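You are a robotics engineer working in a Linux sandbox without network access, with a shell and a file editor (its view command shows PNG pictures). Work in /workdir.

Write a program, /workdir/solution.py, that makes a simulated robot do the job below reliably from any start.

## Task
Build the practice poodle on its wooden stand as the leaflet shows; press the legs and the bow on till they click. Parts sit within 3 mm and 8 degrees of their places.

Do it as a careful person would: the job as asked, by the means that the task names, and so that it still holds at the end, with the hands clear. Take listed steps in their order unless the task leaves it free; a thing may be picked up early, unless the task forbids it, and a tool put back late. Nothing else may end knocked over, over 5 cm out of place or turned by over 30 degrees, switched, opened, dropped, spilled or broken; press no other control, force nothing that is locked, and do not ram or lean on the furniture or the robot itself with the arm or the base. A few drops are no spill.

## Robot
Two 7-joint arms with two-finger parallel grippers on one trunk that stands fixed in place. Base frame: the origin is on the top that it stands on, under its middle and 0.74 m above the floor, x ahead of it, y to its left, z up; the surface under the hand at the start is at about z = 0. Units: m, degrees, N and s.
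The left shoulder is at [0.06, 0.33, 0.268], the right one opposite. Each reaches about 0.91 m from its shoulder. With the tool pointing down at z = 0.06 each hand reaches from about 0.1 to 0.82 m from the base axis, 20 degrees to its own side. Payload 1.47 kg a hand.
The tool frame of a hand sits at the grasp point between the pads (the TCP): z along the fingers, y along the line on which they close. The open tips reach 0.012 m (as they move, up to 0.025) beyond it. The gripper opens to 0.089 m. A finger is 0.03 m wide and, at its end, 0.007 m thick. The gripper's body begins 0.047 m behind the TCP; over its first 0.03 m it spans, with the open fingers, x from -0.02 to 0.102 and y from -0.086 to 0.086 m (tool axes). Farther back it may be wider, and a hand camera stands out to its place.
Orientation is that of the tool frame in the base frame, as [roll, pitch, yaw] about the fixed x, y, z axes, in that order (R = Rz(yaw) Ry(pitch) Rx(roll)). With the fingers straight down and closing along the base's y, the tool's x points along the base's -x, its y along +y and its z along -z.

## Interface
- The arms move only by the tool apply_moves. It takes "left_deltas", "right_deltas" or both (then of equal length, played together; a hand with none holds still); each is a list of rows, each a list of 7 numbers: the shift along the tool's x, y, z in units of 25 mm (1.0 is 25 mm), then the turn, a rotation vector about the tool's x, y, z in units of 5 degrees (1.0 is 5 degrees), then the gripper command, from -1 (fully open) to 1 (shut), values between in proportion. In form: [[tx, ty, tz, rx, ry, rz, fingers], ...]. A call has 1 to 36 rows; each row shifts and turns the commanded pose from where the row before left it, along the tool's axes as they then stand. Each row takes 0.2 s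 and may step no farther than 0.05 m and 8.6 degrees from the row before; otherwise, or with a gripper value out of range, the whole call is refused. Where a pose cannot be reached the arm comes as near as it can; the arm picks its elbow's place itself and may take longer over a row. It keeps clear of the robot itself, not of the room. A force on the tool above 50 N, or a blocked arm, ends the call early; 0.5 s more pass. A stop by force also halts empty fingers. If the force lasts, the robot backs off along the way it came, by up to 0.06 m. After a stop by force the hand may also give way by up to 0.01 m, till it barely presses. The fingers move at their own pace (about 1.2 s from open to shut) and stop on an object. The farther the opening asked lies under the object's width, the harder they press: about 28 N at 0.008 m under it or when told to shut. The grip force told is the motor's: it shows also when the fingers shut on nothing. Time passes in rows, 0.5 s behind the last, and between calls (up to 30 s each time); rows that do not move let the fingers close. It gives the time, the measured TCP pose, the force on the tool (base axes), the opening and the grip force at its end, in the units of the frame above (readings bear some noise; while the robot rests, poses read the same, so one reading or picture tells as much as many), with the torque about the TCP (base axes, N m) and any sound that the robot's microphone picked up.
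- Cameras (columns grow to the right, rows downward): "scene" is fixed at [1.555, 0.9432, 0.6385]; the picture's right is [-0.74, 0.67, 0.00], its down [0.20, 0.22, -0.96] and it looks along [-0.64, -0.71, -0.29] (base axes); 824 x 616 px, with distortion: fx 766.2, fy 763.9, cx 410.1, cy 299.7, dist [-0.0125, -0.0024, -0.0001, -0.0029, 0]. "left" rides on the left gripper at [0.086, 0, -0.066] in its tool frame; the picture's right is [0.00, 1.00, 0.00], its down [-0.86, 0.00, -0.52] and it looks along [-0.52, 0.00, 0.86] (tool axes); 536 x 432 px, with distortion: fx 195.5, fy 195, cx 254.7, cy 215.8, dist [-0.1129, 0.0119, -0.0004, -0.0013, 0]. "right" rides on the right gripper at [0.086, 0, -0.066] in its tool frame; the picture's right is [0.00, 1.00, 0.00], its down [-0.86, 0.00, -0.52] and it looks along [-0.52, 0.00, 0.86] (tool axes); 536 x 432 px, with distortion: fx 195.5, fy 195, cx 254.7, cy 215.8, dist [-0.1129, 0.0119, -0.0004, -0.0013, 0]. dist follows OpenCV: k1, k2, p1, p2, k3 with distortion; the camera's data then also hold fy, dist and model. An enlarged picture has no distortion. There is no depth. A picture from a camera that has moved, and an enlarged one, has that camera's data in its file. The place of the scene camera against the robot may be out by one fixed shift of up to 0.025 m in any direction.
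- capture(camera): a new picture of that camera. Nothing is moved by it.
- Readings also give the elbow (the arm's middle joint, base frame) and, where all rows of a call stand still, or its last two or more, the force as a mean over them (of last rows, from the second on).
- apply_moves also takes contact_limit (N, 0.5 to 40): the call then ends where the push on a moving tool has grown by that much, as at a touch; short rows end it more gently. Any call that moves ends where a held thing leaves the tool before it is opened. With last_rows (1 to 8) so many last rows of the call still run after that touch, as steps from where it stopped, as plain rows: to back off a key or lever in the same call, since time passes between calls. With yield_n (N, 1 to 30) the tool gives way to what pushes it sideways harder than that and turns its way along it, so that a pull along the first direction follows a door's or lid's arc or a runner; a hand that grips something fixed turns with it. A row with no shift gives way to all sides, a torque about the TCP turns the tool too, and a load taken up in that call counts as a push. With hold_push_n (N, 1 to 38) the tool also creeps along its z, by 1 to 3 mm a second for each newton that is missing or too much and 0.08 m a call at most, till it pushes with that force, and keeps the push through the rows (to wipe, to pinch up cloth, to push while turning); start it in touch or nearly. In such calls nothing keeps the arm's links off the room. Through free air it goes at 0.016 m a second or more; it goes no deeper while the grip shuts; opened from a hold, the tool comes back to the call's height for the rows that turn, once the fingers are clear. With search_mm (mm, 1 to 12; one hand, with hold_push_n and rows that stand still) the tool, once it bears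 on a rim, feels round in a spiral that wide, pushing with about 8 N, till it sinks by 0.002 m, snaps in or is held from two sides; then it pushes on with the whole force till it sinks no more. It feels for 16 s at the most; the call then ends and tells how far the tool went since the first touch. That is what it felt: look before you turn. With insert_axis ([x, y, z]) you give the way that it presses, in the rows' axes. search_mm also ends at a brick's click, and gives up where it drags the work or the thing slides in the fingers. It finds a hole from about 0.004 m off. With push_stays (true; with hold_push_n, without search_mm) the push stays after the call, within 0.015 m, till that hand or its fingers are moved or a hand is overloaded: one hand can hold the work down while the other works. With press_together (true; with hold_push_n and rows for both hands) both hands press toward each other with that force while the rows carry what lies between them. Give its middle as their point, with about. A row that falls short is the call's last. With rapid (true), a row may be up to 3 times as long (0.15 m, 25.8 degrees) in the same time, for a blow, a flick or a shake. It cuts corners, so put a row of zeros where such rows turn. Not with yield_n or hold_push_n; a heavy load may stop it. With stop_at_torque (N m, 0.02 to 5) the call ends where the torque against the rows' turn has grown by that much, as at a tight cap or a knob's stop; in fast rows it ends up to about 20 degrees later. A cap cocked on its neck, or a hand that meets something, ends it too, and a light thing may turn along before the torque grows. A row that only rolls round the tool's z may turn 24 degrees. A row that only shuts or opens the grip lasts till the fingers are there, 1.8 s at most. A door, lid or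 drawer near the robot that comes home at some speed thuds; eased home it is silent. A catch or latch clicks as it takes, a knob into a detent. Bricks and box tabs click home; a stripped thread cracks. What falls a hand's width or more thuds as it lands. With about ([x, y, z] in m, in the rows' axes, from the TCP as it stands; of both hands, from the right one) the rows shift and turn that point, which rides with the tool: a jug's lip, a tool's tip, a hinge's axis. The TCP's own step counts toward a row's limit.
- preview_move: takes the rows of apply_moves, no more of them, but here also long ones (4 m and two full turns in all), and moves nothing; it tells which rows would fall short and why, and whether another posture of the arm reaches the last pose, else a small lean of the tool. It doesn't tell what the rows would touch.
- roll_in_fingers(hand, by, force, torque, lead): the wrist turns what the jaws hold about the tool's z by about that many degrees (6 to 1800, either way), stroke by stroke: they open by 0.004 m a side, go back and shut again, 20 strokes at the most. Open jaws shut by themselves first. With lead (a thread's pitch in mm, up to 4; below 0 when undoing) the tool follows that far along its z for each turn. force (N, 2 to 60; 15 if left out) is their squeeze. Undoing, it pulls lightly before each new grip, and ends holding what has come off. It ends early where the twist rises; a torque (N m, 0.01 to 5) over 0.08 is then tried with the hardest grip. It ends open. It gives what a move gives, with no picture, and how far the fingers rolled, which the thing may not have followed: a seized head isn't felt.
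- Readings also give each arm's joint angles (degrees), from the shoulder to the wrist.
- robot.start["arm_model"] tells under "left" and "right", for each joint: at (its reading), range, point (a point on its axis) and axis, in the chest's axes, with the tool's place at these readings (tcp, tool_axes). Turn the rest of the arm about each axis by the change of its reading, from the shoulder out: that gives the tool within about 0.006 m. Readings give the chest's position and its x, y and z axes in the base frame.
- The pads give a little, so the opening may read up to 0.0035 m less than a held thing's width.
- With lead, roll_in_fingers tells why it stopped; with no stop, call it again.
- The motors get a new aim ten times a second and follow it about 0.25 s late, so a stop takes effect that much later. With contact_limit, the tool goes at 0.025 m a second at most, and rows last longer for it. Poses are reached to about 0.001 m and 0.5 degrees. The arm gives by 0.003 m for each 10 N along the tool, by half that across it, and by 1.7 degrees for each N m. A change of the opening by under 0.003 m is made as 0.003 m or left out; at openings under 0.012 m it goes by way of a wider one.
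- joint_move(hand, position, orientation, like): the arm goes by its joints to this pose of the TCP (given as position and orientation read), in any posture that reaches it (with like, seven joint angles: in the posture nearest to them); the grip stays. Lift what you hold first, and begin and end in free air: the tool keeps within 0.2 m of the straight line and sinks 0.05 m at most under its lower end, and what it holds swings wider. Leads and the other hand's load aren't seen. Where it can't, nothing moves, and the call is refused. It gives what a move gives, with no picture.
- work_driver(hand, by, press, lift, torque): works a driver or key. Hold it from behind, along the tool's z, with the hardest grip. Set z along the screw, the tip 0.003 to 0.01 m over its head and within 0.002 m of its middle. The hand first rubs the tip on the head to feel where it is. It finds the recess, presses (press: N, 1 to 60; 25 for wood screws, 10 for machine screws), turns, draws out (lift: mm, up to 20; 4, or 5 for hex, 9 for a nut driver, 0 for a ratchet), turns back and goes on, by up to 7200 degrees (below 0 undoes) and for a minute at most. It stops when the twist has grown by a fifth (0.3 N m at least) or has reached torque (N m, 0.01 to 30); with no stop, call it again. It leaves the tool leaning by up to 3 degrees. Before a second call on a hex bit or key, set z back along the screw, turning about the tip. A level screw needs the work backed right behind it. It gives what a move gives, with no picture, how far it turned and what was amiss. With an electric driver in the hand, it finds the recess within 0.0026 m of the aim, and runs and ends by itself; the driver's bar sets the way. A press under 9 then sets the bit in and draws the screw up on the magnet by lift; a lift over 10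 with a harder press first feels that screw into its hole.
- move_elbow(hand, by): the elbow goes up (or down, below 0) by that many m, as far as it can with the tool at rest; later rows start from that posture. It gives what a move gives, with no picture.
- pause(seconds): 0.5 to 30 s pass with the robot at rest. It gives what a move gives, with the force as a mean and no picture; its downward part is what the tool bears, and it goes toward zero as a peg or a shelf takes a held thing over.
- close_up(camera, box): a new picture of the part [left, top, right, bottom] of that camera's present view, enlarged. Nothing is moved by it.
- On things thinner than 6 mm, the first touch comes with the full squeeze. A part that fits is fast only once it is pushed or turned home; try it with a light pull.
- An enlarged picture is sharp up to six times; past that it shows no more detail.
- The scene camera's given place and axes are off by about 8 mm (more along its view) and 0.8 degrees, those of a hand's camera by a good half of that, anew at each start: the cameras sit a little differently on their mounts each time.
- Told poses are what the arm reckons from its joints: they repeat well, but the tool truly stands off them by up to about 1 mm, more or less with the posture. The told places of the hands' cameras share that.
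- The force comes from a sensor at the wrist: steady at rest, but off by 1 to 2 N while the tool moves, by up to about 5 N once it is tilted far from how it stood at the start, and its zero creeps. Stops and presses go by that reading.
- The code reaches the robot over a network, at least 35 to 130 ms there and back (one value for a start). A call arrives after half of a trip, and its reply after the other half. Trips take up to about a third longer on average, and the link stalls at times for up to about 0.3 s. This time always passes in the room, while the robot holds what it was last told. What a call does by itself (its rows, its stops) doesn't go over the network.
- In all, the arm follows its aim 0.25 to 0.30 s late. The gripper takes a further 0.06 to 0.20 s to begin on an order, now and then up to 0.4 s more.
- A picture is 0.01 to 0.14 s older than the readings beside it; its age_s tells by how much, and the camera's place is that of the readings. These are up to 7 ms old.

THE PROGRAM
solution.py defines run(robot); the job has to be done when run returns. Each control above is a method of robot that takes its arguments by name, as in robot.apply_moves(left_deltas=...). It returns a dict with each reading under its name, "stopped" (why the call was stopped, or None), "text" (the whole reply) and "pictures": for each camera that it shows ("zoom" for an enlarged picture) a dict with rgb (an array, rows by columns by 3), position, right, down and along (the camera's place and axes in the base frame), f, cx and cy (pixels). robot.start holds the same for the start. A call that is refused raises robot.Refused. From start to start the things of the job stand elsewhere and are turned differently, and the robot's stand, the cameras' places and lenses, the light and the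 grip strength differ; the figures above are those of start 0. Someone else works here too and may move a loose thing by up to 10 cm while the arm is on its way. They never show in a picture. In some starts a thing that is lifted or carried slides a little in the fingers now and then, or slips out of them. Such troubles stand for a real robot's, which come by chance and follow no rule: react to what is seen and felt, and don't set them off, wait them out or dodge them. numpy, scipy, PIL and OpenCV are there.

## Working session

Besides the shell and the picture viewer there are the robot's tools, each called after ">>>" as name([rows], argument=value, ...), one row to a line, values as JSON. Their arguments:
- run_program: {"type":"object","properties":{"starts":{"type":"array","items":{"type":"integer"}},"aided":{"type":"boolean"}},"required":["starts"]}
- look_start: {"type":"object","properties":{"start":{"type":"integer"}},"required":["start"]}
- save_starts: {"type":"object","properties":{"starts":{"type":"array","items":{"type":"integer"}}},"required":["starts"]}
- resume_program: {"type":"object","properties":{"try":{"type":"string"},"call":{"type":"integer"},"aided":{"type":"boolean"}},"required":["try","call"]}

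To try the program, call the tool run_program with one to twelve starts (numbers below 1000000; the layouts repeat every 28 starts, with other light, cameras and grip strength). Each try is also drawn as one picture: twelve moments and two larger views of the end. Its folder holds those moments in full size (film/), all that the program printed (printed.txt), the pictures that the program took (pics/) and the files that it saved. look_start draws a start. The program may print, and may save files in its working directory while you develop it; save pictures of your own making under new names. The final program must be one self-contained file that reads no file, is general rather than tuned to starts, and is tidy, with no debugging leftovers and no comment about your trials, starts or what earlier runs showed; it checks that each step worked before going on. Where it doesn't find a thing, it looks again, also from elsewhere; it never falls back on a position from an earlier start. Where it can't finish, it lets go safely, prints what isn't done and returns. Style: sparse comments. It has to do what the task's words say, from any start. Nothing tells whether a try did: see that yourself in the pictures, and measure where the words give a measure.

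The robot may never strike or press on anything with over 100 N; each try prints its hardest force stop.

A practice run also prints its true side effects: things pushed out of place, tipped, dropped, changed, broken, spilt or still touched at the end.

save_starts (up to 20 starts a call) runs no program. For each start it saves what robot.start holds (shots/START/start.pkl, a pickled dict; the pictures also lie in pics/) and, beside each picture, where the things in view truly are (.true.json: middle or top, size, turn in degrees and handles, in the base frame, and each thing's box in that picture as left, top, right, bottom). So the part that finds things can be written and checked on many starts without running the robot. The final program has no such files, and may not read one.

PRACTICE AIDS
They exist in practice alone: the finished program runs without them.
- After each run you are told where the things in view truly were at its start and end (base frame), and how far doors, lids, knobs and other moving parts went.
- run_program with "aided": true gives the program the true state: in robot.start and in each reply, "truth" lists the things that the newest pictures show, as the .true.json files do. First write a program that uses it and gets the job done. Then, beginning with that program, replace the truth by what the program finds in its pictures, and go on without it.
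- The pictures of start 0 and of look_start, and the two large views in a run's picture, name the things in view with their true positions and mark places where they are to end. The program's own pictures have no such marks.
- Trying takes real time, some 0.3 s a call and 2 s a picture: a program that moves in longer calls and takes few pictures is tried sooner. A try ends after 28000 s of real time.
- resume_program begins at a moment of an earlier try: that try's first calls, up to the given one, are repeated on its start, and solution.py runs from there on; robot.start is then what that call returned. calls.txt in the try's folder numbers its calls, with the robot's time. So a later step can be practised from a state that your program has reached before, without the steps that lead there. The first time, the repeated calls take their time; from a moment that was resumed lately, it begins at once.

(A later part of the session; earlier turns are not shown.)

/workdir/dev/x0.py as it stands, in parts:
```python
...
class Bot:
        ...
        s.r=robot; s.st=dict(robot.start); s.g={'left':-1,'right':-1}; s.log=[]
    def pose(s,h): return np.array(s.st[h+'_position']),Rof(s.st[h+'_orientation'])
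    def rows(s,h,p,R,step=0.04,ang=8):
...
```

View /workdir/v/a.png

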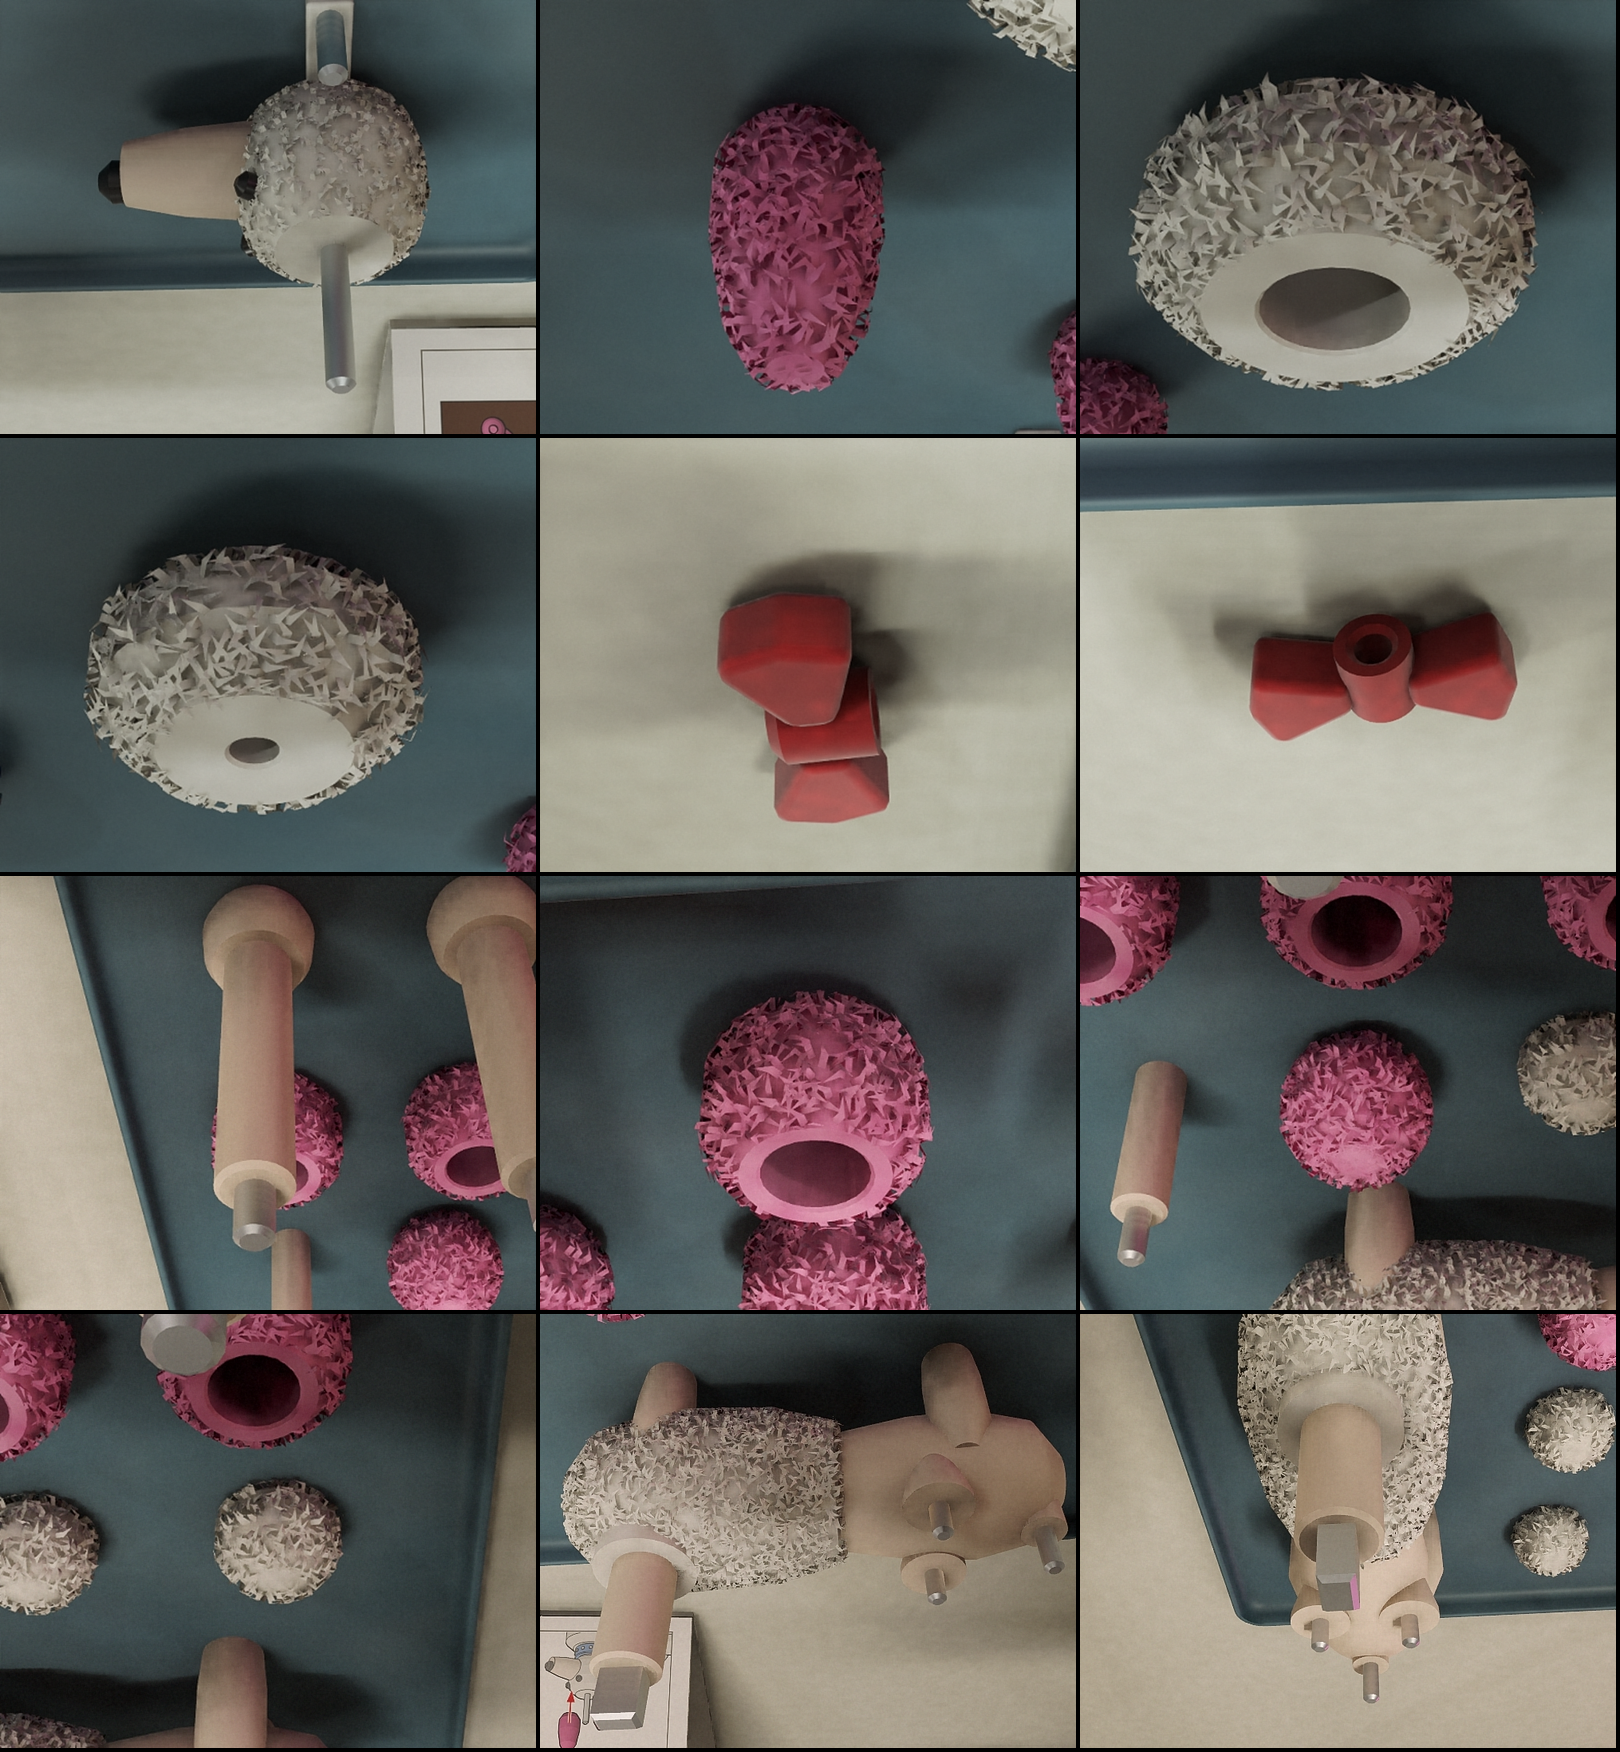

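```bash
mkdir -p /workdir/src && cd /workdir && cat > src/a_base.py <<'E'
"""Builds the practice poodle on its stand, in the order of the leaflet.

Lengths are in millimetres and angles in degrees; the robot's metres are converted where they come in or go out.
"""
from dataclasses import dataclass, field, replace
from functools import cached_property

import cv2
import numpy as np
from scipy.optimize import least_squares
from scipy.spatial.transform import Rotation

UP = np.array([0.0, 0.0, 1.0])
TRAY_FLOOR = 4.0


class Failed(Exception):
    """A step did not work out."""


class Lost(Failed):
    """The part has left the fingers."""


def turn(axis, degrees):
    return cv2.Rodrigues(np.eye(3)["xyz".index(axis)] * np.radians(degrees))[0]


def toward(degrees):
    return turn("z", degrees)[:, 0]


def bearing(v):
    return float(np.degrees(np.arctan2(v[1], v[0])))


def wrap(degrees):
    return (degrees + 180) % 360 - 180


def apart(a, b):
    return float(np.hypot(a[0] - b[0], a[1] - b[1]))


def at_height(p, z):
    return np.array([p[0], p[1], z], float)


def rotvec(R):
    return Rotation.from_matrix(R).as_rotvec(degrees=True)


def rotation(vector):
    return cv2.Rodrigues(np.radians(np.asarray(vector, float)))[0]


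def tool_axes(heading, lean=0.0):
    """Fingers down with the camera toward heading; a positive lean lifts the camera."""
    return turn("z", heading) @ np.diag([1.0, -1.0, -1.0]) @ turn("y", lean)


E
cat > src/b_shapes.py <<'E'
# ---------------------------------------------------------------- shapes

@dataclass
class Piece:
    """A convex piece of a shape. A flat face shows only from the side given by facing."""
    points: np.ndarray
    coloured: bool = True
    facing: int = 0


def circles(profile, x=0.0, y=0.0):
    a = np.linspace(0, 2 * np.pi, 32, endpoint=False)
    return np.vstack([np.c_[x + r * np.cos(a), y + r * np.sin(a), np.full(32, h)] for r, h in profile])


def lump(*profile, x=0.0, y=0.0, coloured=True):
    return [Piece(circles(profile, x, y), coloured)]


def face(r, h, x=0.0, y=0.0, coloured=False, facing=1):
    return [Piece(circles([(r, h)], x, y), coloured, facing)]


def block(half_x, half_y, low, high, x=0.0, coloured=False):
    corners = [(x + i * half_x, j * half_y, h) for i in (-1, 1) for j in (-1, 1) for h in (low, high)]
    return [Piece(np.array(corners, float), coloured)]


def pin(r, low, top, x=0.0, y=0.0):
    return (lump((r, low), (r, top - 1.2), x=x, y=y, coloured=False)
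            + lump((r, top - 1.2), (r - 1.2, top), x=x, y=y, coloured=False) + face(r - 1.2, top, x, y))


def barrel(h, *profile, coloured):
    return [Piece(circles(profile)[:, [2, 0, 1]] + h * UP, coloured)]


def wing(side):
    outline = [(5, 5.6, 5), (5, 10.6, 5), (20, 0.8, 6.3), (18, 19.3, 6.3), (23.5, 10, 6.3)]
    return [Piece(np.array([(s * t, side * y, h) for y, h, t in outline for s in (-1, 1)], float))]


LEG_PLACES = [(48, 20), (-48, 20), (48, -20), (-48, -20)]
HIP_PLACES = [(-38.2, 15.5), (-38.2, -15.5)]
EAR_PLACES = [(0, 34), (0, -34)]
TAIL_X, NECK_X = -71.3, 52.0

STAND = block(100, 60, 0, 18, coloured=True) + sum((pin(4, 18, 38, x, y) for x, y in LEG_PLACES), [])
LEG_TOP = face(8, 84, coloured=True) + pin(4, 85, 97)
LEG = lump((12.5, 0), (13.5, 5), (13.2, 10), (11, 15.5)) + lump((8, 15.5), (8, 84)) + LEG_TOP
TAIL_TOP = face(6.3, 42, coloured=True) + pin(3, 42, 55)
TAIL = lump((6.5, 0), (6.5, 41)) + TAIL_TOP
HIP_PINS = [face(10.5, 63, x, y) + pin(3, 63, 74, x, y) for x, y in HIP_PLACES]
TAIL_PIN = face(7, 61, TAIL_X) + pin(3, 61, 76, TAIL_X)
NECK_TOP = face(10, 104, NECK_X) + block(6, 4, 105, 119, NECK_X) + block(4.8, 2.8, 120, 120, NECK_X)
TORSO = (sum((lump((8, 0), (9.5, 10), (9.5, 25), x=x, y=y, coloured=False) for x, y in LEG_PLACES), [])
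         + barrel(38, (8, -77), (19, -67), (24, -45), (21, -10), coloured=False)
         + barrel(38, (24, -10), (29, 10), (30, 45), (22, 70), (8, 79), coloured=True))
BODY = (TORSO + sum(HIP_PINS, TAIL_PIN) + face(16, 69, NECK_X)
        + lump((10, 69), (10, 104), x=NECK_X, coloured=False) + NECK_TOP)
EAR_PINS = [pin(3, 4, 22, x, y) for x, y in EAR_PLACES]
HEAD = (sum(EAR_PINS, block(4, 38.5, 0, 4)) + barrel(17, (11, 15), (9.7, 33), (7, 49), coloured=False)
        + barrel(17, (4.5, 49), (4.5, 52), (2, 54), coloured=False)
        + lump((14, 1), (20, 9), (21.7, 20), (20, 31), (13.5, 40)) + face(13, 40) + pin(3, 40, 73))
ANKLE = lump((12.5, 0), (16, 6), (17.2, 13.5), (16, 21), (12.5, 27)) + face(8.8, 26.7)
BALL = lump((7, 0), (14, 6), (16.7, 13), (16.7, 18), (14, 26), (6, 32))
ROSETTE = lump((9, 0), (13, 4), (13.7, 9), (12, 15), (5, 20))
RUFF = lump((20, 0), (26, 5), (27.7, 11.5), (26, 18), (20, 23)) + face(19, 23) + face(10.7, 22.6)
TOPKNOT = lump((15, 0), (21, 5), (22.7, 11), (21, 17), (15, 22)) + face(14, 22) + face(3.6, 21.5)
COLLAR = lump((16.3, 0), (16.3, 10.5)) + face(12, 11, coloured=True) + face(10.5, 9.5)
EAR = lump((7, 0), (10.5, 5), (11.3, 13), (10.7, 24), (8.5, 35), (4.5, 41))
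BOW = (lump((6.7, 0), (6.7, 14), (5, 16)) + wing(1) + wing(-1) + face(3.3, 0, facing=-1))


@dataclass(eq=False)
class Kind:
    name: str
    shape: list
    colour: str
    count: int = 1
    width: float = 0.0
    tip: float = 0.0
    grain: float = 0.25

    @cached_property
    def points(self):
        return np.vstack([piece.points for piece in self.shape])

    @cached_property
    def height(self):
        return float(self.points[:, 2].max())

    @cached_property
    def radius(self):
        return float(np.hypot(*self.points[:, :2].T).max())


KINDS = {kind.name: kind for kind in (
    Kind("stand", STAND, "wood"),
    Kind("leg", LEG, "tan", 4, width=16, tip=55),
    Kind("ankle pompom", ANKLE, "pink", 4, width=34, tip=11),
    Kind("body", BODY, "fur", width=58, tip=28, grain=0.4),
    Kind("hip rosette", ROSETTE, "fur", 2, width=27, tip=4, grain=0.6),
    Kind("tail", TAIL, "tan", width=13, tip=25),
    Kind("tail pompom", BALL, "pink", width=33, tip=9, grain=0.6),
    Kind("neck ruff", RUFF, "fur", width=55, tip=5),
    Kind("collar", COLLAR, "blue", width=33, tip=2.5),
    Kind("head", HEAD, "fur", width=6, tip=44, grain=0.3),
    Kind("ear", EAR, "pink", 2, width=22, tip=8, grain=0.6),
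    Kind("topknot", TOPKNOT, "fur", width=45, tip=6),
    Kind("bow", BOW, "red", width=47, tip=2, grain=0.3),
)}


@dataclass(eq=False)
class Thing:
    """A part with the pose of its own frame: the origin in the middle of its underside, z along its hole."""
    kind: Kind
    p: np.ndarray
    R: np.ndarray = field(default_factory=lambda: np.eye(3))
    score: float = 0.0

    def point(self, x, y, h):
        return self.p + self.R @ [x, y, h]

    @property
    def middle(self):
        return self.point(0, 0, self.kind.height / 2)

    @property
    def yaw(self):
        return bearing(self.R[:, 0])

    def turned(self, vector):
        R = rotation(vector)
        return replace(self, p=self.middle + R @ (self.p - self.middle), R=R @ self.R)


E
cat > src/c_vision.py <<'E'
# ---------------------------------------------------------------- seeing

INKS = [tuple(255 * ((code >> bit) & 1) for bit in range(4)) for code in (1, 2, 4, 8, 3, 12, 5, 10, 6, 9)]


def blur(image, sigma):
    return cv2.GaussianBlur(image, (0, 0), sigma)


def above(value, level, softness):
    return np.clip((value - level) / (2 * softness) + 0.5, 0, 1)


def gradients(image):
    gx, gy = (cv2.Sobel(image, cv2.CV_32F, i, 1 - i, scale=0.125) for i in (1, 0))
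    ones = np.ones((1, 1 if image.ndim == 2 else image.shape[2]), np.float32)
    return [cv2.transform(product, ones) for product in (gx * gx, gx * gy, gy * gy)]


def edges(image, noise):
    """Edge directions as doubled angles, of about unit length on any clear edge whatever its contrast."""
    xx, xy, yy = gradients(blur(image, 1.0))
    scale = (np.sqrt(xx + yy) + 1e-6) * (1.5 * np.sqrt(blur(xx + yy, 2.5)) + noise)
    return np.dstack([(xx - yy) / scale, 2 * xy / scale])


def summit(a, b, c):
    return float(np.clip(0.5 * (a - c) / min(a - 2 * b + c, -1e-9), -1, 1))


class View:
    """A picture without distortion, with the camera's pose put right by mount and its colours by white."""

    def __init__(self, picture, mount, white):
        self.rgb, self.white = picture["rgb"], white
        self.f, self.centre = picture["f"], np.array([picture["cx"], picture["cy"]])
        u, _, vt = np.linalg.svd(np.array([picture["right"], picture["down"], picture["along"]]).T)
        self.told = np.array(picture["position"]) * 1000, u @ vt
        self.layers = {}
        self.remount(mount)

    def remount(self, mount):
        position, axes = self.told
        self.eye, self.axes = position + axes @ mount[:3], axes @ rotation(mount[3:])

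    def pixel(self, points):
        q = (points - self.eye) @ self.axes
        return q[..., :2] / np.maximum(q[..., 2:], 1.0) * self.f + self.centre

    def shows(self, point, margin=0):
        uv = self.pixel(point)
        return bool((uv > margin).all() and (uv < np.array(self.rgb.shape[1::-1]) - margin).all())

    def onto(self, points, z):
        rays = points - self.eye
        return self.eye + rays * (z - self.eye[2]) / np.minimum(rays[..., 2:], -1.0)

    @cached_property
    def tones(self):
        r, g, b = cv2.split(np.log(self.rgb.astype(np.float32) * np.float32(200 / self.white) + 8))
        return np.dstack([(r + g + b) / 3 - np.float32(np.log(208)), r - g, b - g])

    def colour(self, name):
        light, red, blue = cv2.split(blur(self.tones, 1.0))
        if name == "pink":
            return above(red, 0.2, 0.07) * above(blue - 0.25 * red, 0, 0.05)
        if name == "red":
            return above(red, 0.5, 0.12) * above(0.25 * red - blue, 0, 0.05) * above(blue + 0.3 * red, 0, 0.05)
        if name == "blue":
            return above(blue, 0.28, 0.07) * above(-red, 0.2, 0.07)
        if name == "tray":
            return above(blue - red, 0.1, 0.05) * above(-light, 0.25, 0.1)
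        if name == "wood":
            return above(red - blue, 0.03, 0.06) * above(-light, 0.25, 0.12)
        plain = above(red - blue, -0.1, 0.05) * (1 - self.colour("pink")) * above(-red, -0.5, 0.1)
        if name == "tan":
            return plain * above(red - blue, 0.04, 0.08)
        xx, xy, yy = (blur(t, 2.0) for t in gradients(blur(self.tones[..., 0], 0.8)))
        rough = np.sqrt(np.maximum(xx + yy - np.hypot(xx - yy, 2 * xy), 0) / 2)
        return plain * above(rough, 0.008, 0.004)

    def patch(self, layer, middle, half, grain):
        """The layer as it falls on the level plane through middle, 2 * half + 1 cells of grain mm wide."""
        spread = grain * self.f / max(float((middle - self.eye) @ self.axes[:, 2]), 1.0)
        sigma = round(min(0.4 * spread, 6.0) * 2) / 2 if spread > 1.5 else 0
        if (layer, sigma) not in self.layers:
            image = self.tones if layer == "tones" else self.colour(layer)
            self.layers[layer, sigma] = blur(image, sigma) if sigma else image
        corner = middle - [half * grain, half * grain, 0] - self.eye
        lens = np.array([[self.f, 0, self.centre[0]], [0, self.f, self.centre[1]], [0, 0, 1]])
        warp = lens @ self.axes.T @ np.c_[[grain, 0, 0], [0, grain, 0], corner]
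        border = cv2.BORDER_REPLICATE if layer == "tones" else cv2.BORDER_CONSTANT
        return cv2.warpPerspective(self.layers[layer, sigma], warp, (2 * half + 1,) * 2, borderMode=border,
                                   flags=cv2.INTER_LINEAR | cv2.WARP_INVERSE_MAP)

    def stencil(self, thing, shape, grain):
        """How the shape would look from here: its middle, its edges and its coloured area."""
        side = np.sign(thing.R[:, 2] @ (self.eye - thing.p))
        pieces = [piece for piece in shape if piece.facing in (0, side)]
        clouds = [thing.p + piece.points @ thing.R.T for piece in pieces]
        points = np.vstack(clouds)
        middle = (points.min(0) + points.max(0)) / 2
        half = min(int(np.abs(self.onto(points, middle[2]) - middle).max() / grain) + 8, 500)
        drawing = np.zeros((2 * half + 1, 2 * half + 1, 4), np.uint8)
        area = np.zeros(drawing.shape[:2], np.uint8)
        for i, (piece, cloud) in enumerate(zip(pieces, clouds)):
            cells = (self.onto(cloud, middle[2]) - middle)[:, :2] / grain + half
            hull = cv2.convexHull(np.rint(cells * 16).astype(np.int32))
            cv2.fillConvexPoly(drawing, hull, INKS[i % len(INKS)], cv2.LINE_AA, 4)
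            cv2.fillConvexPoly(area, hull, 255 * piece.coloured, cv2.LINE_AA, 4)
        return middle, half, edges(drawing.astype(np.float32), 3.0), area.astype(np.float32) / 255

    def scores(self, thing, reach, grain, shape=None):
        middle, half, lines, area = self.stencil(thing, shape or thing.kind.shape, grain)
        wide = half + int(np.ceil(reach / grain)) + 1
        seen = edges(self.patch("tones", middle, wide, grain) * np.float32([1, 1.5, 1.5]), 0.012)
        score = cv2.matchTemplate(seen, lines, cv2.TM_CCORR) / (lines ** 2).sum()
        if shape is None:
            around = np.maximum(blur(area, 3.0) - area, 0)
            mask = area / (area.sum() + 1e-6) - around / (around.sum() + 1e-6)
            tint = cv2.matchTemplate(self.patch(thing.kind.colour, middle, wide, grain), mask, cv2.TM_CCORR)
            score = 0.6 * score + 0.4 * tint
        return score

    def match(self, thing, reach, grain, shape=None):
        """The thing slid level by up to reach to where it fits best; with shape, by those edges alone."""
        score = self.scores(thing, reach, grain, shape)
        _, best, _, (i, j) = cv2.minMaxLoc(score[1:-1, 1:-1])
        cells = [i + summit(*score[j + 1, i:i + 3]), j + summit(*score[j:j + 3, i + 1])]
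        shift = (np.array(cells) + 1 - len(score) // 2) * grain
        return replace(thing, p=thing.p + [*shift, 0], score=best)

    def match_yaw(self, thing, step, grain, shape=None):
        """Climbs to the yaw that fits best."""
        def tried(degrees):
            return self.match(thing.turned(degrees * UP), 4 * grain, grain, shape)

        fits = {k: tried(k * step) for k in (-1, 0, 1)}
        for _ in range(8):
            best = max(fits, key=lambda k: fits[k].score)
            missing = {best - 1, best + 1} - set(fits)
            if not missing:
                return tried((best + summit(*(fits[best + k].score for k in (-1, 0, 1)))) * step)
            fits.update({k: tried(k * step) for k in missing})
        return max(fits.values(), key=lambda fit: fit.score)


E
cat > dev/lib.py <<'E'
import glob,pickle,json,sys,time
for f in sorted(glob.glob('/workdir/src/[a-y]_*.py')): exec(compile(open(f).read(),f,'exec'))
np.set_printoptions(precision=2,suppress=True,linewidth=200)
def hcat(ims,name='/workdir/v/a.png'):
    ims=[np.dstack([np.uint8(np.clip(m,0,1)*255)]*3) if m.ndim==2 else m for m in ims]
    H=max(m.shape[0] for m in ims)
    o=np.hstack([np.pad(m,((0,H-m.shape[0]),(0,4),(0,0))) for m in ims])
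    if name: cv2.imwrite(name,o[...,::-1])
    return o
def vcat(ims,name='/workdir/v/a.png'):
    W=max(m.shape[1] for m in ims)
    o=np.vstack([np.pad(m,((0,4),(0,W-m.shape[1]),(0,0))) for m in ims])
    if name: cv2.imwrite(name,o[...,::-1])
    return o
def sheet(ims,cols=3,scale=1,name='/workdir/v/a.png'):
    if scale!=1: ims=[cv2.resize(m,None,fx=scale,fy=scale,interpolation=cv2.INTER_AREA) for m in ims]
    vcat([hcat(ims[k:k+cols],None) for k in range(0,len(ims),cols)],name)
def over(v,things,shape=None,txt='',im=None,label=True):
    im=np.ascontiguousarray(v.rgb.copy()) if im is None else im
    for t in things:
        side=np.sign(t.R[:,2]@(v.eye-t.p))
        for pc in shape or t.kind.shape:
            if pc.facing in (0,side):
                h=cv2.convexHull(np.rint(np.clip(v.pixel(t.p+pc.points@t.R.T),-1e4,1e4)*16).astype(np.int32)); cv2.polylines(im,[h],True,(0,255,0),1,cv2.LINE_AA,4)
        if label: cv2.putText(im,'%s %.2f'%(t.kind.name[:7],t.score),tuple(int(x) for x in v.pixel(t.middle)),0,0.45,(255,255,0),1,cv2.LINE_AA)
    cv2.putText(im,txt,(3,16),0,0.55,(0,0,0),3,cv2.LINE_AA);cv2.putText(im,txt,(3,16),0,0.55,(255,255,0),1,cv2.LINE_AA)
    return im
E
cat > /tmp/a.py <<'E'
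exec(open('/workdir/dev/lib.py').read())
L=pickle.load(open('runs/007_start7/log.pkl','rb'))
cal={h:np.load(f'dev/cal7{h}.npy')*np.r_[[1000]*3,[57.296]*3] for h in('left','right')}
W={'left':np.median(L[18]['rgb'][:100].reshape(-1,3),0),'right':np.median(L[29]['rgb'][300:,:30].reshape(-1,3),0)}
T={'head':([372,288],92,[7,8,9]),'ear':([503,341],0,[10,11]),'neck ruff':([562,295],0,[12,13]),'collar':([525,462],0,[14,15]),'topknot':([560,400],0,[16,17]),'leg':(None,0,[29,30,31]),'ankle pompom':([541,-107],0,[32,33,34]),'tail pompom':([482,-162],0,[35,36]),'hip rosette':([486,-217],0,[37,38]),'tail':([476,-112],0,[36]),'body':([408,-217],94,[39,40,41])}
ims=[]
for k,(xy,yaw,I) in T.items():
    K=KINDS[k]
    for i in I:
        v=View(L[i],cal[L[i]['h']],W[L[i]['h']])
        if xy is None: xy=v.eye[:2]
        if k=='hip rosette' and i==37: xy=v.eye[:2]
        t=Thing(K,at_height(xy,4),turn('z',yaw)); t0=time.time()
        t=v.match(t,10,1.0); a=t
        t=v.match(t,2,K.grain)
        if k in('head','body'): t=v.match_yaw(t,1,K.grain)
        print(k,i,a.p,round(a.score,2),t.p,round(t.yaw,1),round(t.score,2),round(time.time()-t0,2))
        ims.append(over(v,[t]))
sheet([ims[i] for i in (0,1,4,6,8,10,12,16,18,20,22,23)])
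E
python /tmp/a.py
```

```text
head 7 [373.43 288.28   4.  ] 0.58 [373.51 288.49   4.  ] 92.3 0.31 0.1
head 8 [373.6  288.53   4.  ] 0.62 [373.41 288.23   4.  ] 92.5 0.35 0.23
head 9 [373.42 287.78   4.  ] 0.56 [373.43 288.01   4.  ] 92.3 0.36 0.32
ear 10 [505.03 341.83   4.  ] 0.75 [506.35 343.02   4.  ] 0.0 0.49 0.01
ear 11 [504.65 341.53   4.  ] 0.78 [505.83 342.61   4.  ] 0.0 0.51 0.02
neck ruff 12 [563.31 296.14   4.  ] 0.64 [563.19 295.84   4.  ] 0.0 0.3 0.03
neck ruff 13 [563.02 295.92   4.  ] 0.62 [562.66 295.74   4.  ] 0.0 0.22 0.03
collar 14 [526.28 463.04   4.  ] 0.83 [526.26 463.02   4.  ] 0.0 0.76 0.01
collar 15 [525.23 462.46   4.  ] 0.65 [525.22 462.45   4.  ] 0.0 0.66 0.02
topknot 16 [561.5  401.18   4.  ] 0.65 [561.48 401.11   4.  ] 0.0 0.27 0.02
topknot 17 [561.59 400.58   4.  ] 0.6 [559.34 400.6    4.  ] 0.0 0.21 0.03
leg 29 [ 606.75 -101.21    4.  ] 0.58 [ 605.21 -102.28    4.  ] 0.0 0.68 0.02
leg 30 [ 604.11 -102.39    4.  ] 0.62 [ 606.17 -102.44    4.  ] 0.0 0.73 0.06
leg 31 [ 606.08 -103.72    4.  ] 0.58 [ 605.57 -102.13    4.  ] 0.0 0.68 0.07
ankle pompom 32 [ 541.6  -107.12    4.  ] 0.64 [ 542.03 -108.81    4.  ] 0.0 0.26 0.01
ankle pompom 33 [ 542.15 -108.99    4.  ] 0.24 [ 543.89 -111.15    4.  ] 0.0 0.17 0.02
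ankle pompom 34 [ 541.11 -105.64    4.  ] 0.59 [ 542.38 -104.47    4.  ] 0.0 0.21 0.02
tail pompom 35 [ 481.84 -161.41    4.  ] 0.74 [ 483.42 -161.57    4.  ] 0.0 0.46 0.01
tail pompom 36 [ 484.39 -160.96    4.  ] 0.62 [ 486.66 -161.15    4.  ] 0.0 0.45 0.01
hip rosette 37 [ 490.47 -275.67    4.  ] 0.64 [ 490.5  -278.39    4.  ] 0.0 0.32 0.02
hip rosette 38 [ 487.56 -276.19    4.  ] 0.6 [ 486.85 -276.17    4.  ] 0.0 0.4 0.02
tail 36 [ 475.89 -111.08    4.  ] 0.74 [ 475.89 -111.05    4.  ] 0.0 0.77 0.03
body 39 [ 408.29 -216.67    4.  ] 0.58 [ 408.3  -217.02    4.  ] 94.2 0.44 0.18
body 40 [ 407.58 -216.69    4.  ] 0.47 [ 407.9  -216.68    4.  ] 94.2 0.36 0.3
body 41 [ 408.17 -216.38    4.  ] 0.5 [ 408.28 -216.72    4.  ] 94.1 0.39 0.22
```

View /workdir/v/a.png

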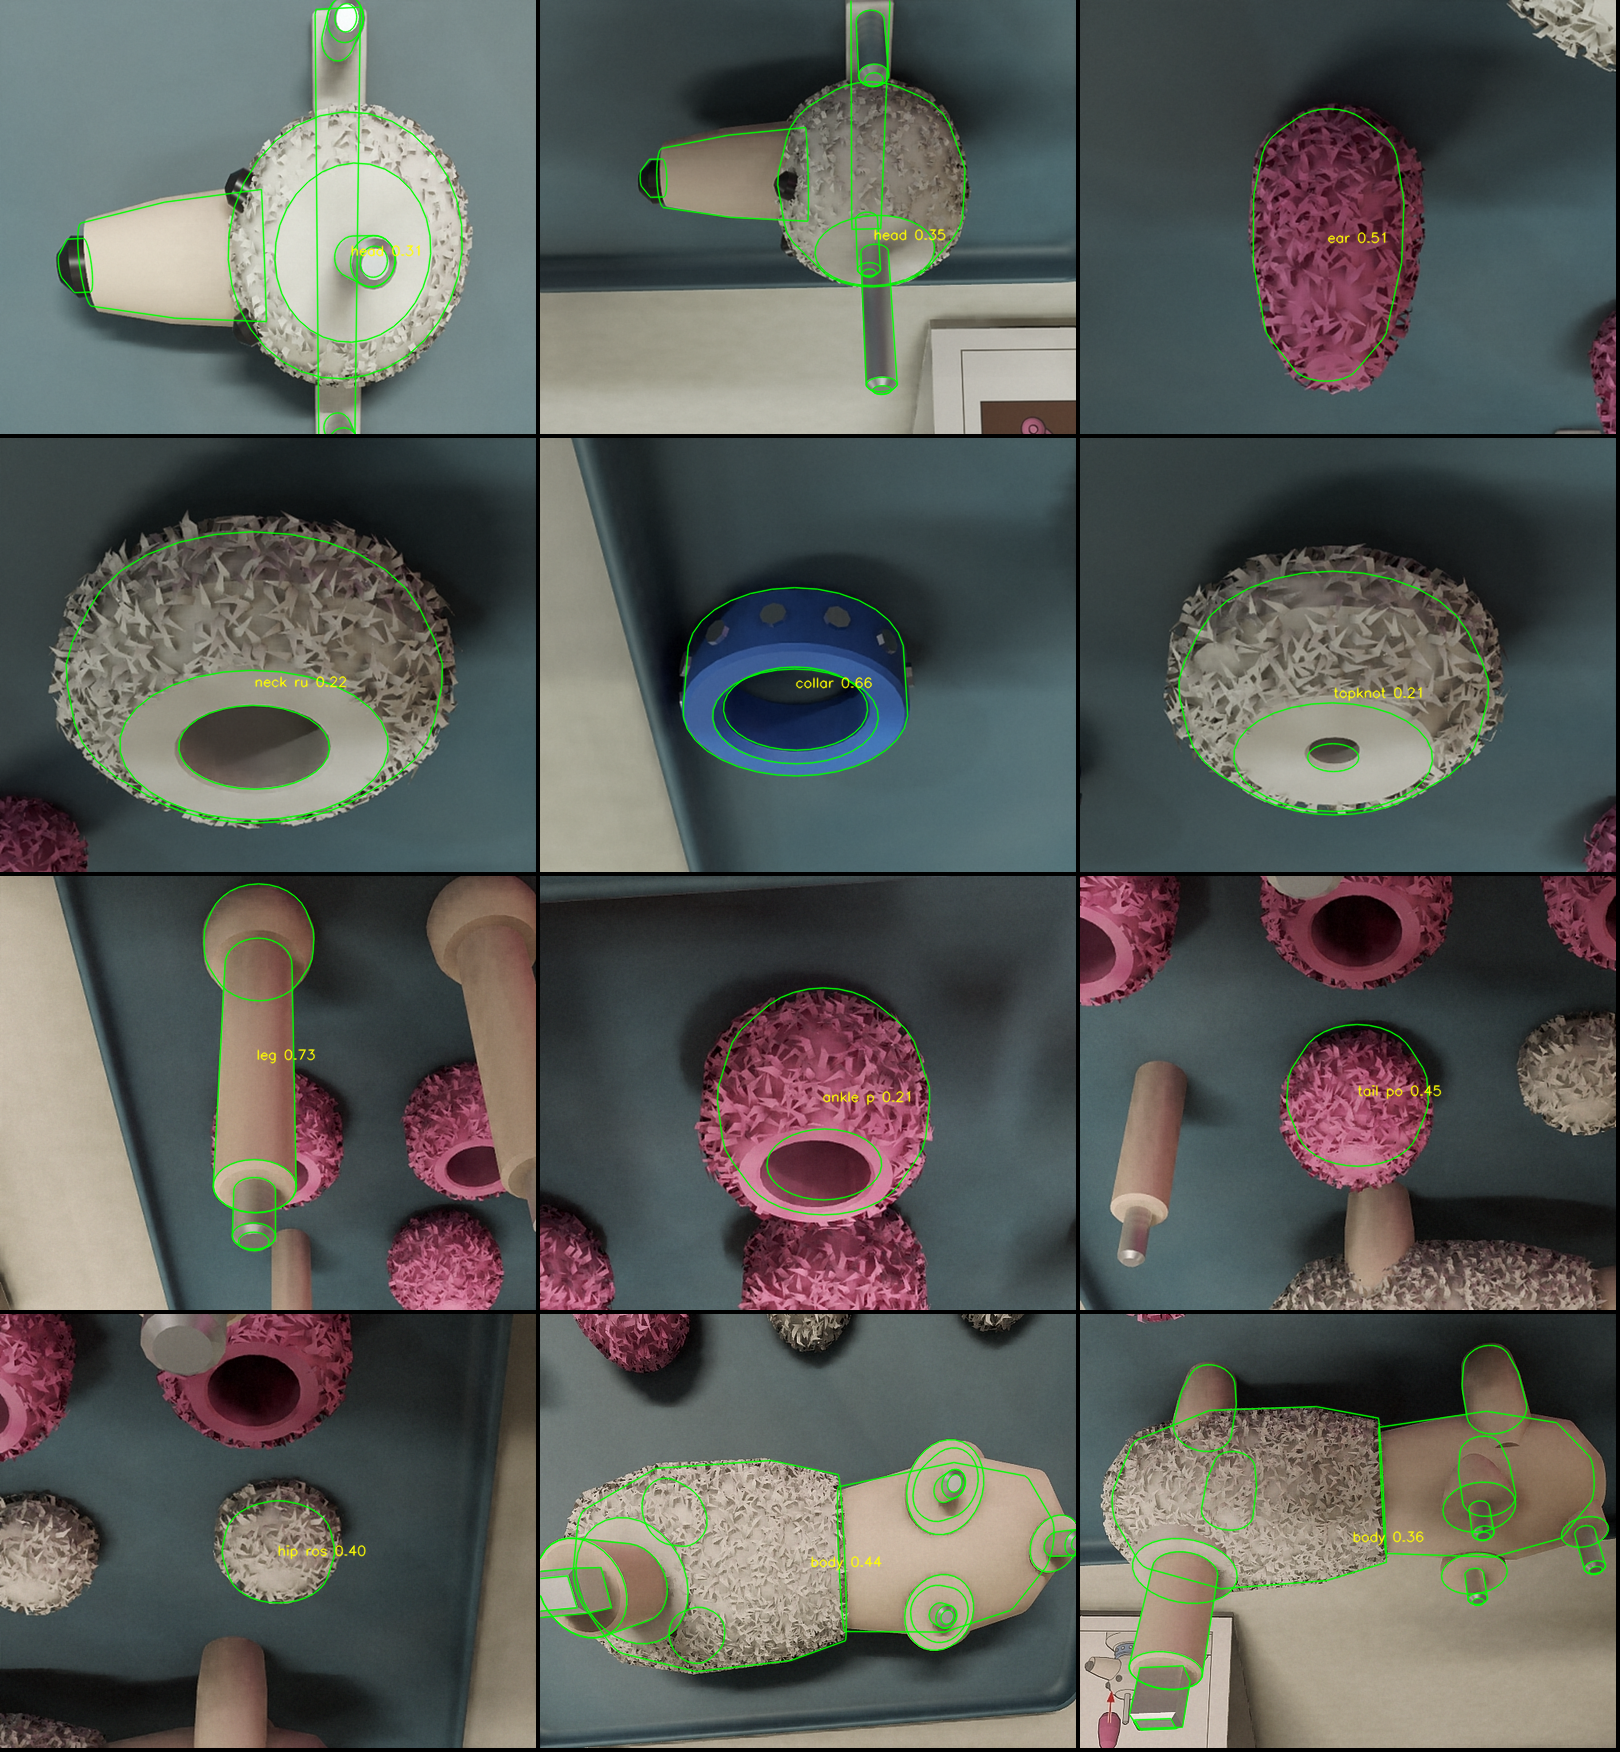

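```bash
cd /workdir && cat > /tmp/a.py <<'E'
exec(open('/workdir/dev/lib.py').read())
L=pickle.load(open('runs/007_start7/log.pkl','rb'))
cal={h:np.load(f'dev/cal7{h}.npy')*np.r_[[1000]*3,[57.296]*3] for h in('left','right')}
W={'left':np.median(L[18]['rgb'][:100].reshape(-1,3),0),'right':np.median(L[29]['rgb'][300:,:30].reshape(-1,3),0)}
T={'ear':([504.8,341.8],[10,11],[(7, 0), (10.5, 5), (11.3, 13), (10.7, 24), (8.5, 35), (4.5, 41)]),
'neck ruff':([563.2,296],[12,13],[(20, 0), (26, 5), (27.7, 11.5), (26, 18), (20, 23)]),
'topknot':([561.5,401.1],[16,17],[(15, 0), (21, 5), (22.7, 11), (21, 17), (15, 22)]),
'ankle pompom':([541.6,-107.1],[32,34],[(12.5, 0), (16, 6), (17.2, 13.5), (16, 21), (12.5, 27)]),
'tail pompom':([481.8,-161.4],[35,36],[(7, 0), (14, 6), (16.7, 13), (16.7, 18), (14, 26), (6, 32)]),
'hip rosette':([490.4,-276],[37,38],[(9, 0), (13, 4), (13.7, 9), (12, 15), (5, 20)])}
ims=[]
for k,(xy,I,prof) in T.items():
    K=KINDS[k]; V=[View(L[i],cal[L[i]['h']],W[L[i]['h']]) for i in I]
    prof=np.array(prof,float)+[1.5,0]; obs=[]
    for v in V:
        m=v.colour('pink') if K.colour=='pink' else above(blur(v.tones[...,1]-v.tones[...,2],1),-0.08,0.04)
        h=cv2.convexHull(v.pixel(at_height(xy,4)+circles(prof)).astype(np.float32))[:,0]
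        c=h.mean(0); s=v.f/((at_height(xy,15)-v.eye)@v.axes[:,2]); pts=[]
        for a in np.radians(np.arange(0,360,4)):
            d=np.array([np.cos(a),np.sin(a)]); rr=np.arange(0,300.)
            r0=max(r for r in rr if cv2.pointPolygonTest(h,tuple(c+d*r),False)>=0)
            rr=np.arange(r0-4*s,r0+4*s); q=(c+d*rr[:,None]).astype(np.float32)
            val=cv2.remap(m,q[None,:,0],q[None,:,1],1,borderValue=1)[0]
            if val[-4:].mean()<0.2 and val[:4].mean()>0.7: pts.append(c+d*(rr[0]+val.sum()))
        obs.append((v,np.array(pts),s))
    def res(x):
        out=[]
        for v,pts,s in obs:
            h=cv2.convexHull(v.pixel(at_height(x[:2],4)+circles(x[2:].reshape(-1,2))).astype(np.float32))
            out+=[cv2.pointPolygonTest(h,tuple(p),True)/s for p in pts]
        return np.r_[out,(x[2:]-prof.ravel())*0.5]
    r=least_squares(res,np.r_[xy,prof.ravel()],loss='soft_l1',f_scale=0.5,jac=lambda x:np.array([(res(x+e*0.1)-res(x-e*0.1))/0.2 for e in np.eye(len(x))]).T)
    print(k,r.x[:2],[tuple(float(round(a,1)) for a in p) for p in r.x[2:].reshape(-1,2)],r.fun.std())
    for v,pts,s in obs: ims.append(over(v,[Thing(K,at_height(r.x[:2],4))],lump(*r.x[2:].reshape(-1,2))+K.shape[1:]))
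sheet(ims,4,0.8)
E
python /tmp/a.py
```

```text
ear [504.74 341.61] [(9.1, -0.6), (12.7, 4.9), (13.2, 12.9), (12.7, 22.9), (9.6, 35.1), (6.3, 41.1)] 0.25661129850558984
neck ruff [563.16 295.77] [(21.5, -0.0), (29.4, 5.4), (29.9, 12.2), (28.0, 17.7), (21.8, 23.1)] 0.3687042341500192
topknot [561.5  400.82] [(16.5, -0.0), (24.4, 5.4), (24.4, 13.6), (22.5, 16.8), (16.9, 21.8)] 0.44629533439467567
ankle pompom [ 540.84 -107.23] [(14.8, -0.3), (18.4, 4.5), (19.3, 14.8), (18.0, 21.8), (14.1, 27.0)] 0.34267602782854356
tail pompom [ 481.54 -161.33] [(8.5, -0.0), (16.0, 4.1), (18.7, 12.6), (18.6, 19.0), (14.8, 28.5), (7.5, 32.0)] 0.3811160007762382
hip rosette [ 489.74 -276.1 ] [(10.5, 0.0), (15.6, 1.9), (15.7, 10.5), (12.1, 17.2), (6.5, 20.0)] 0.3013003626360374
```

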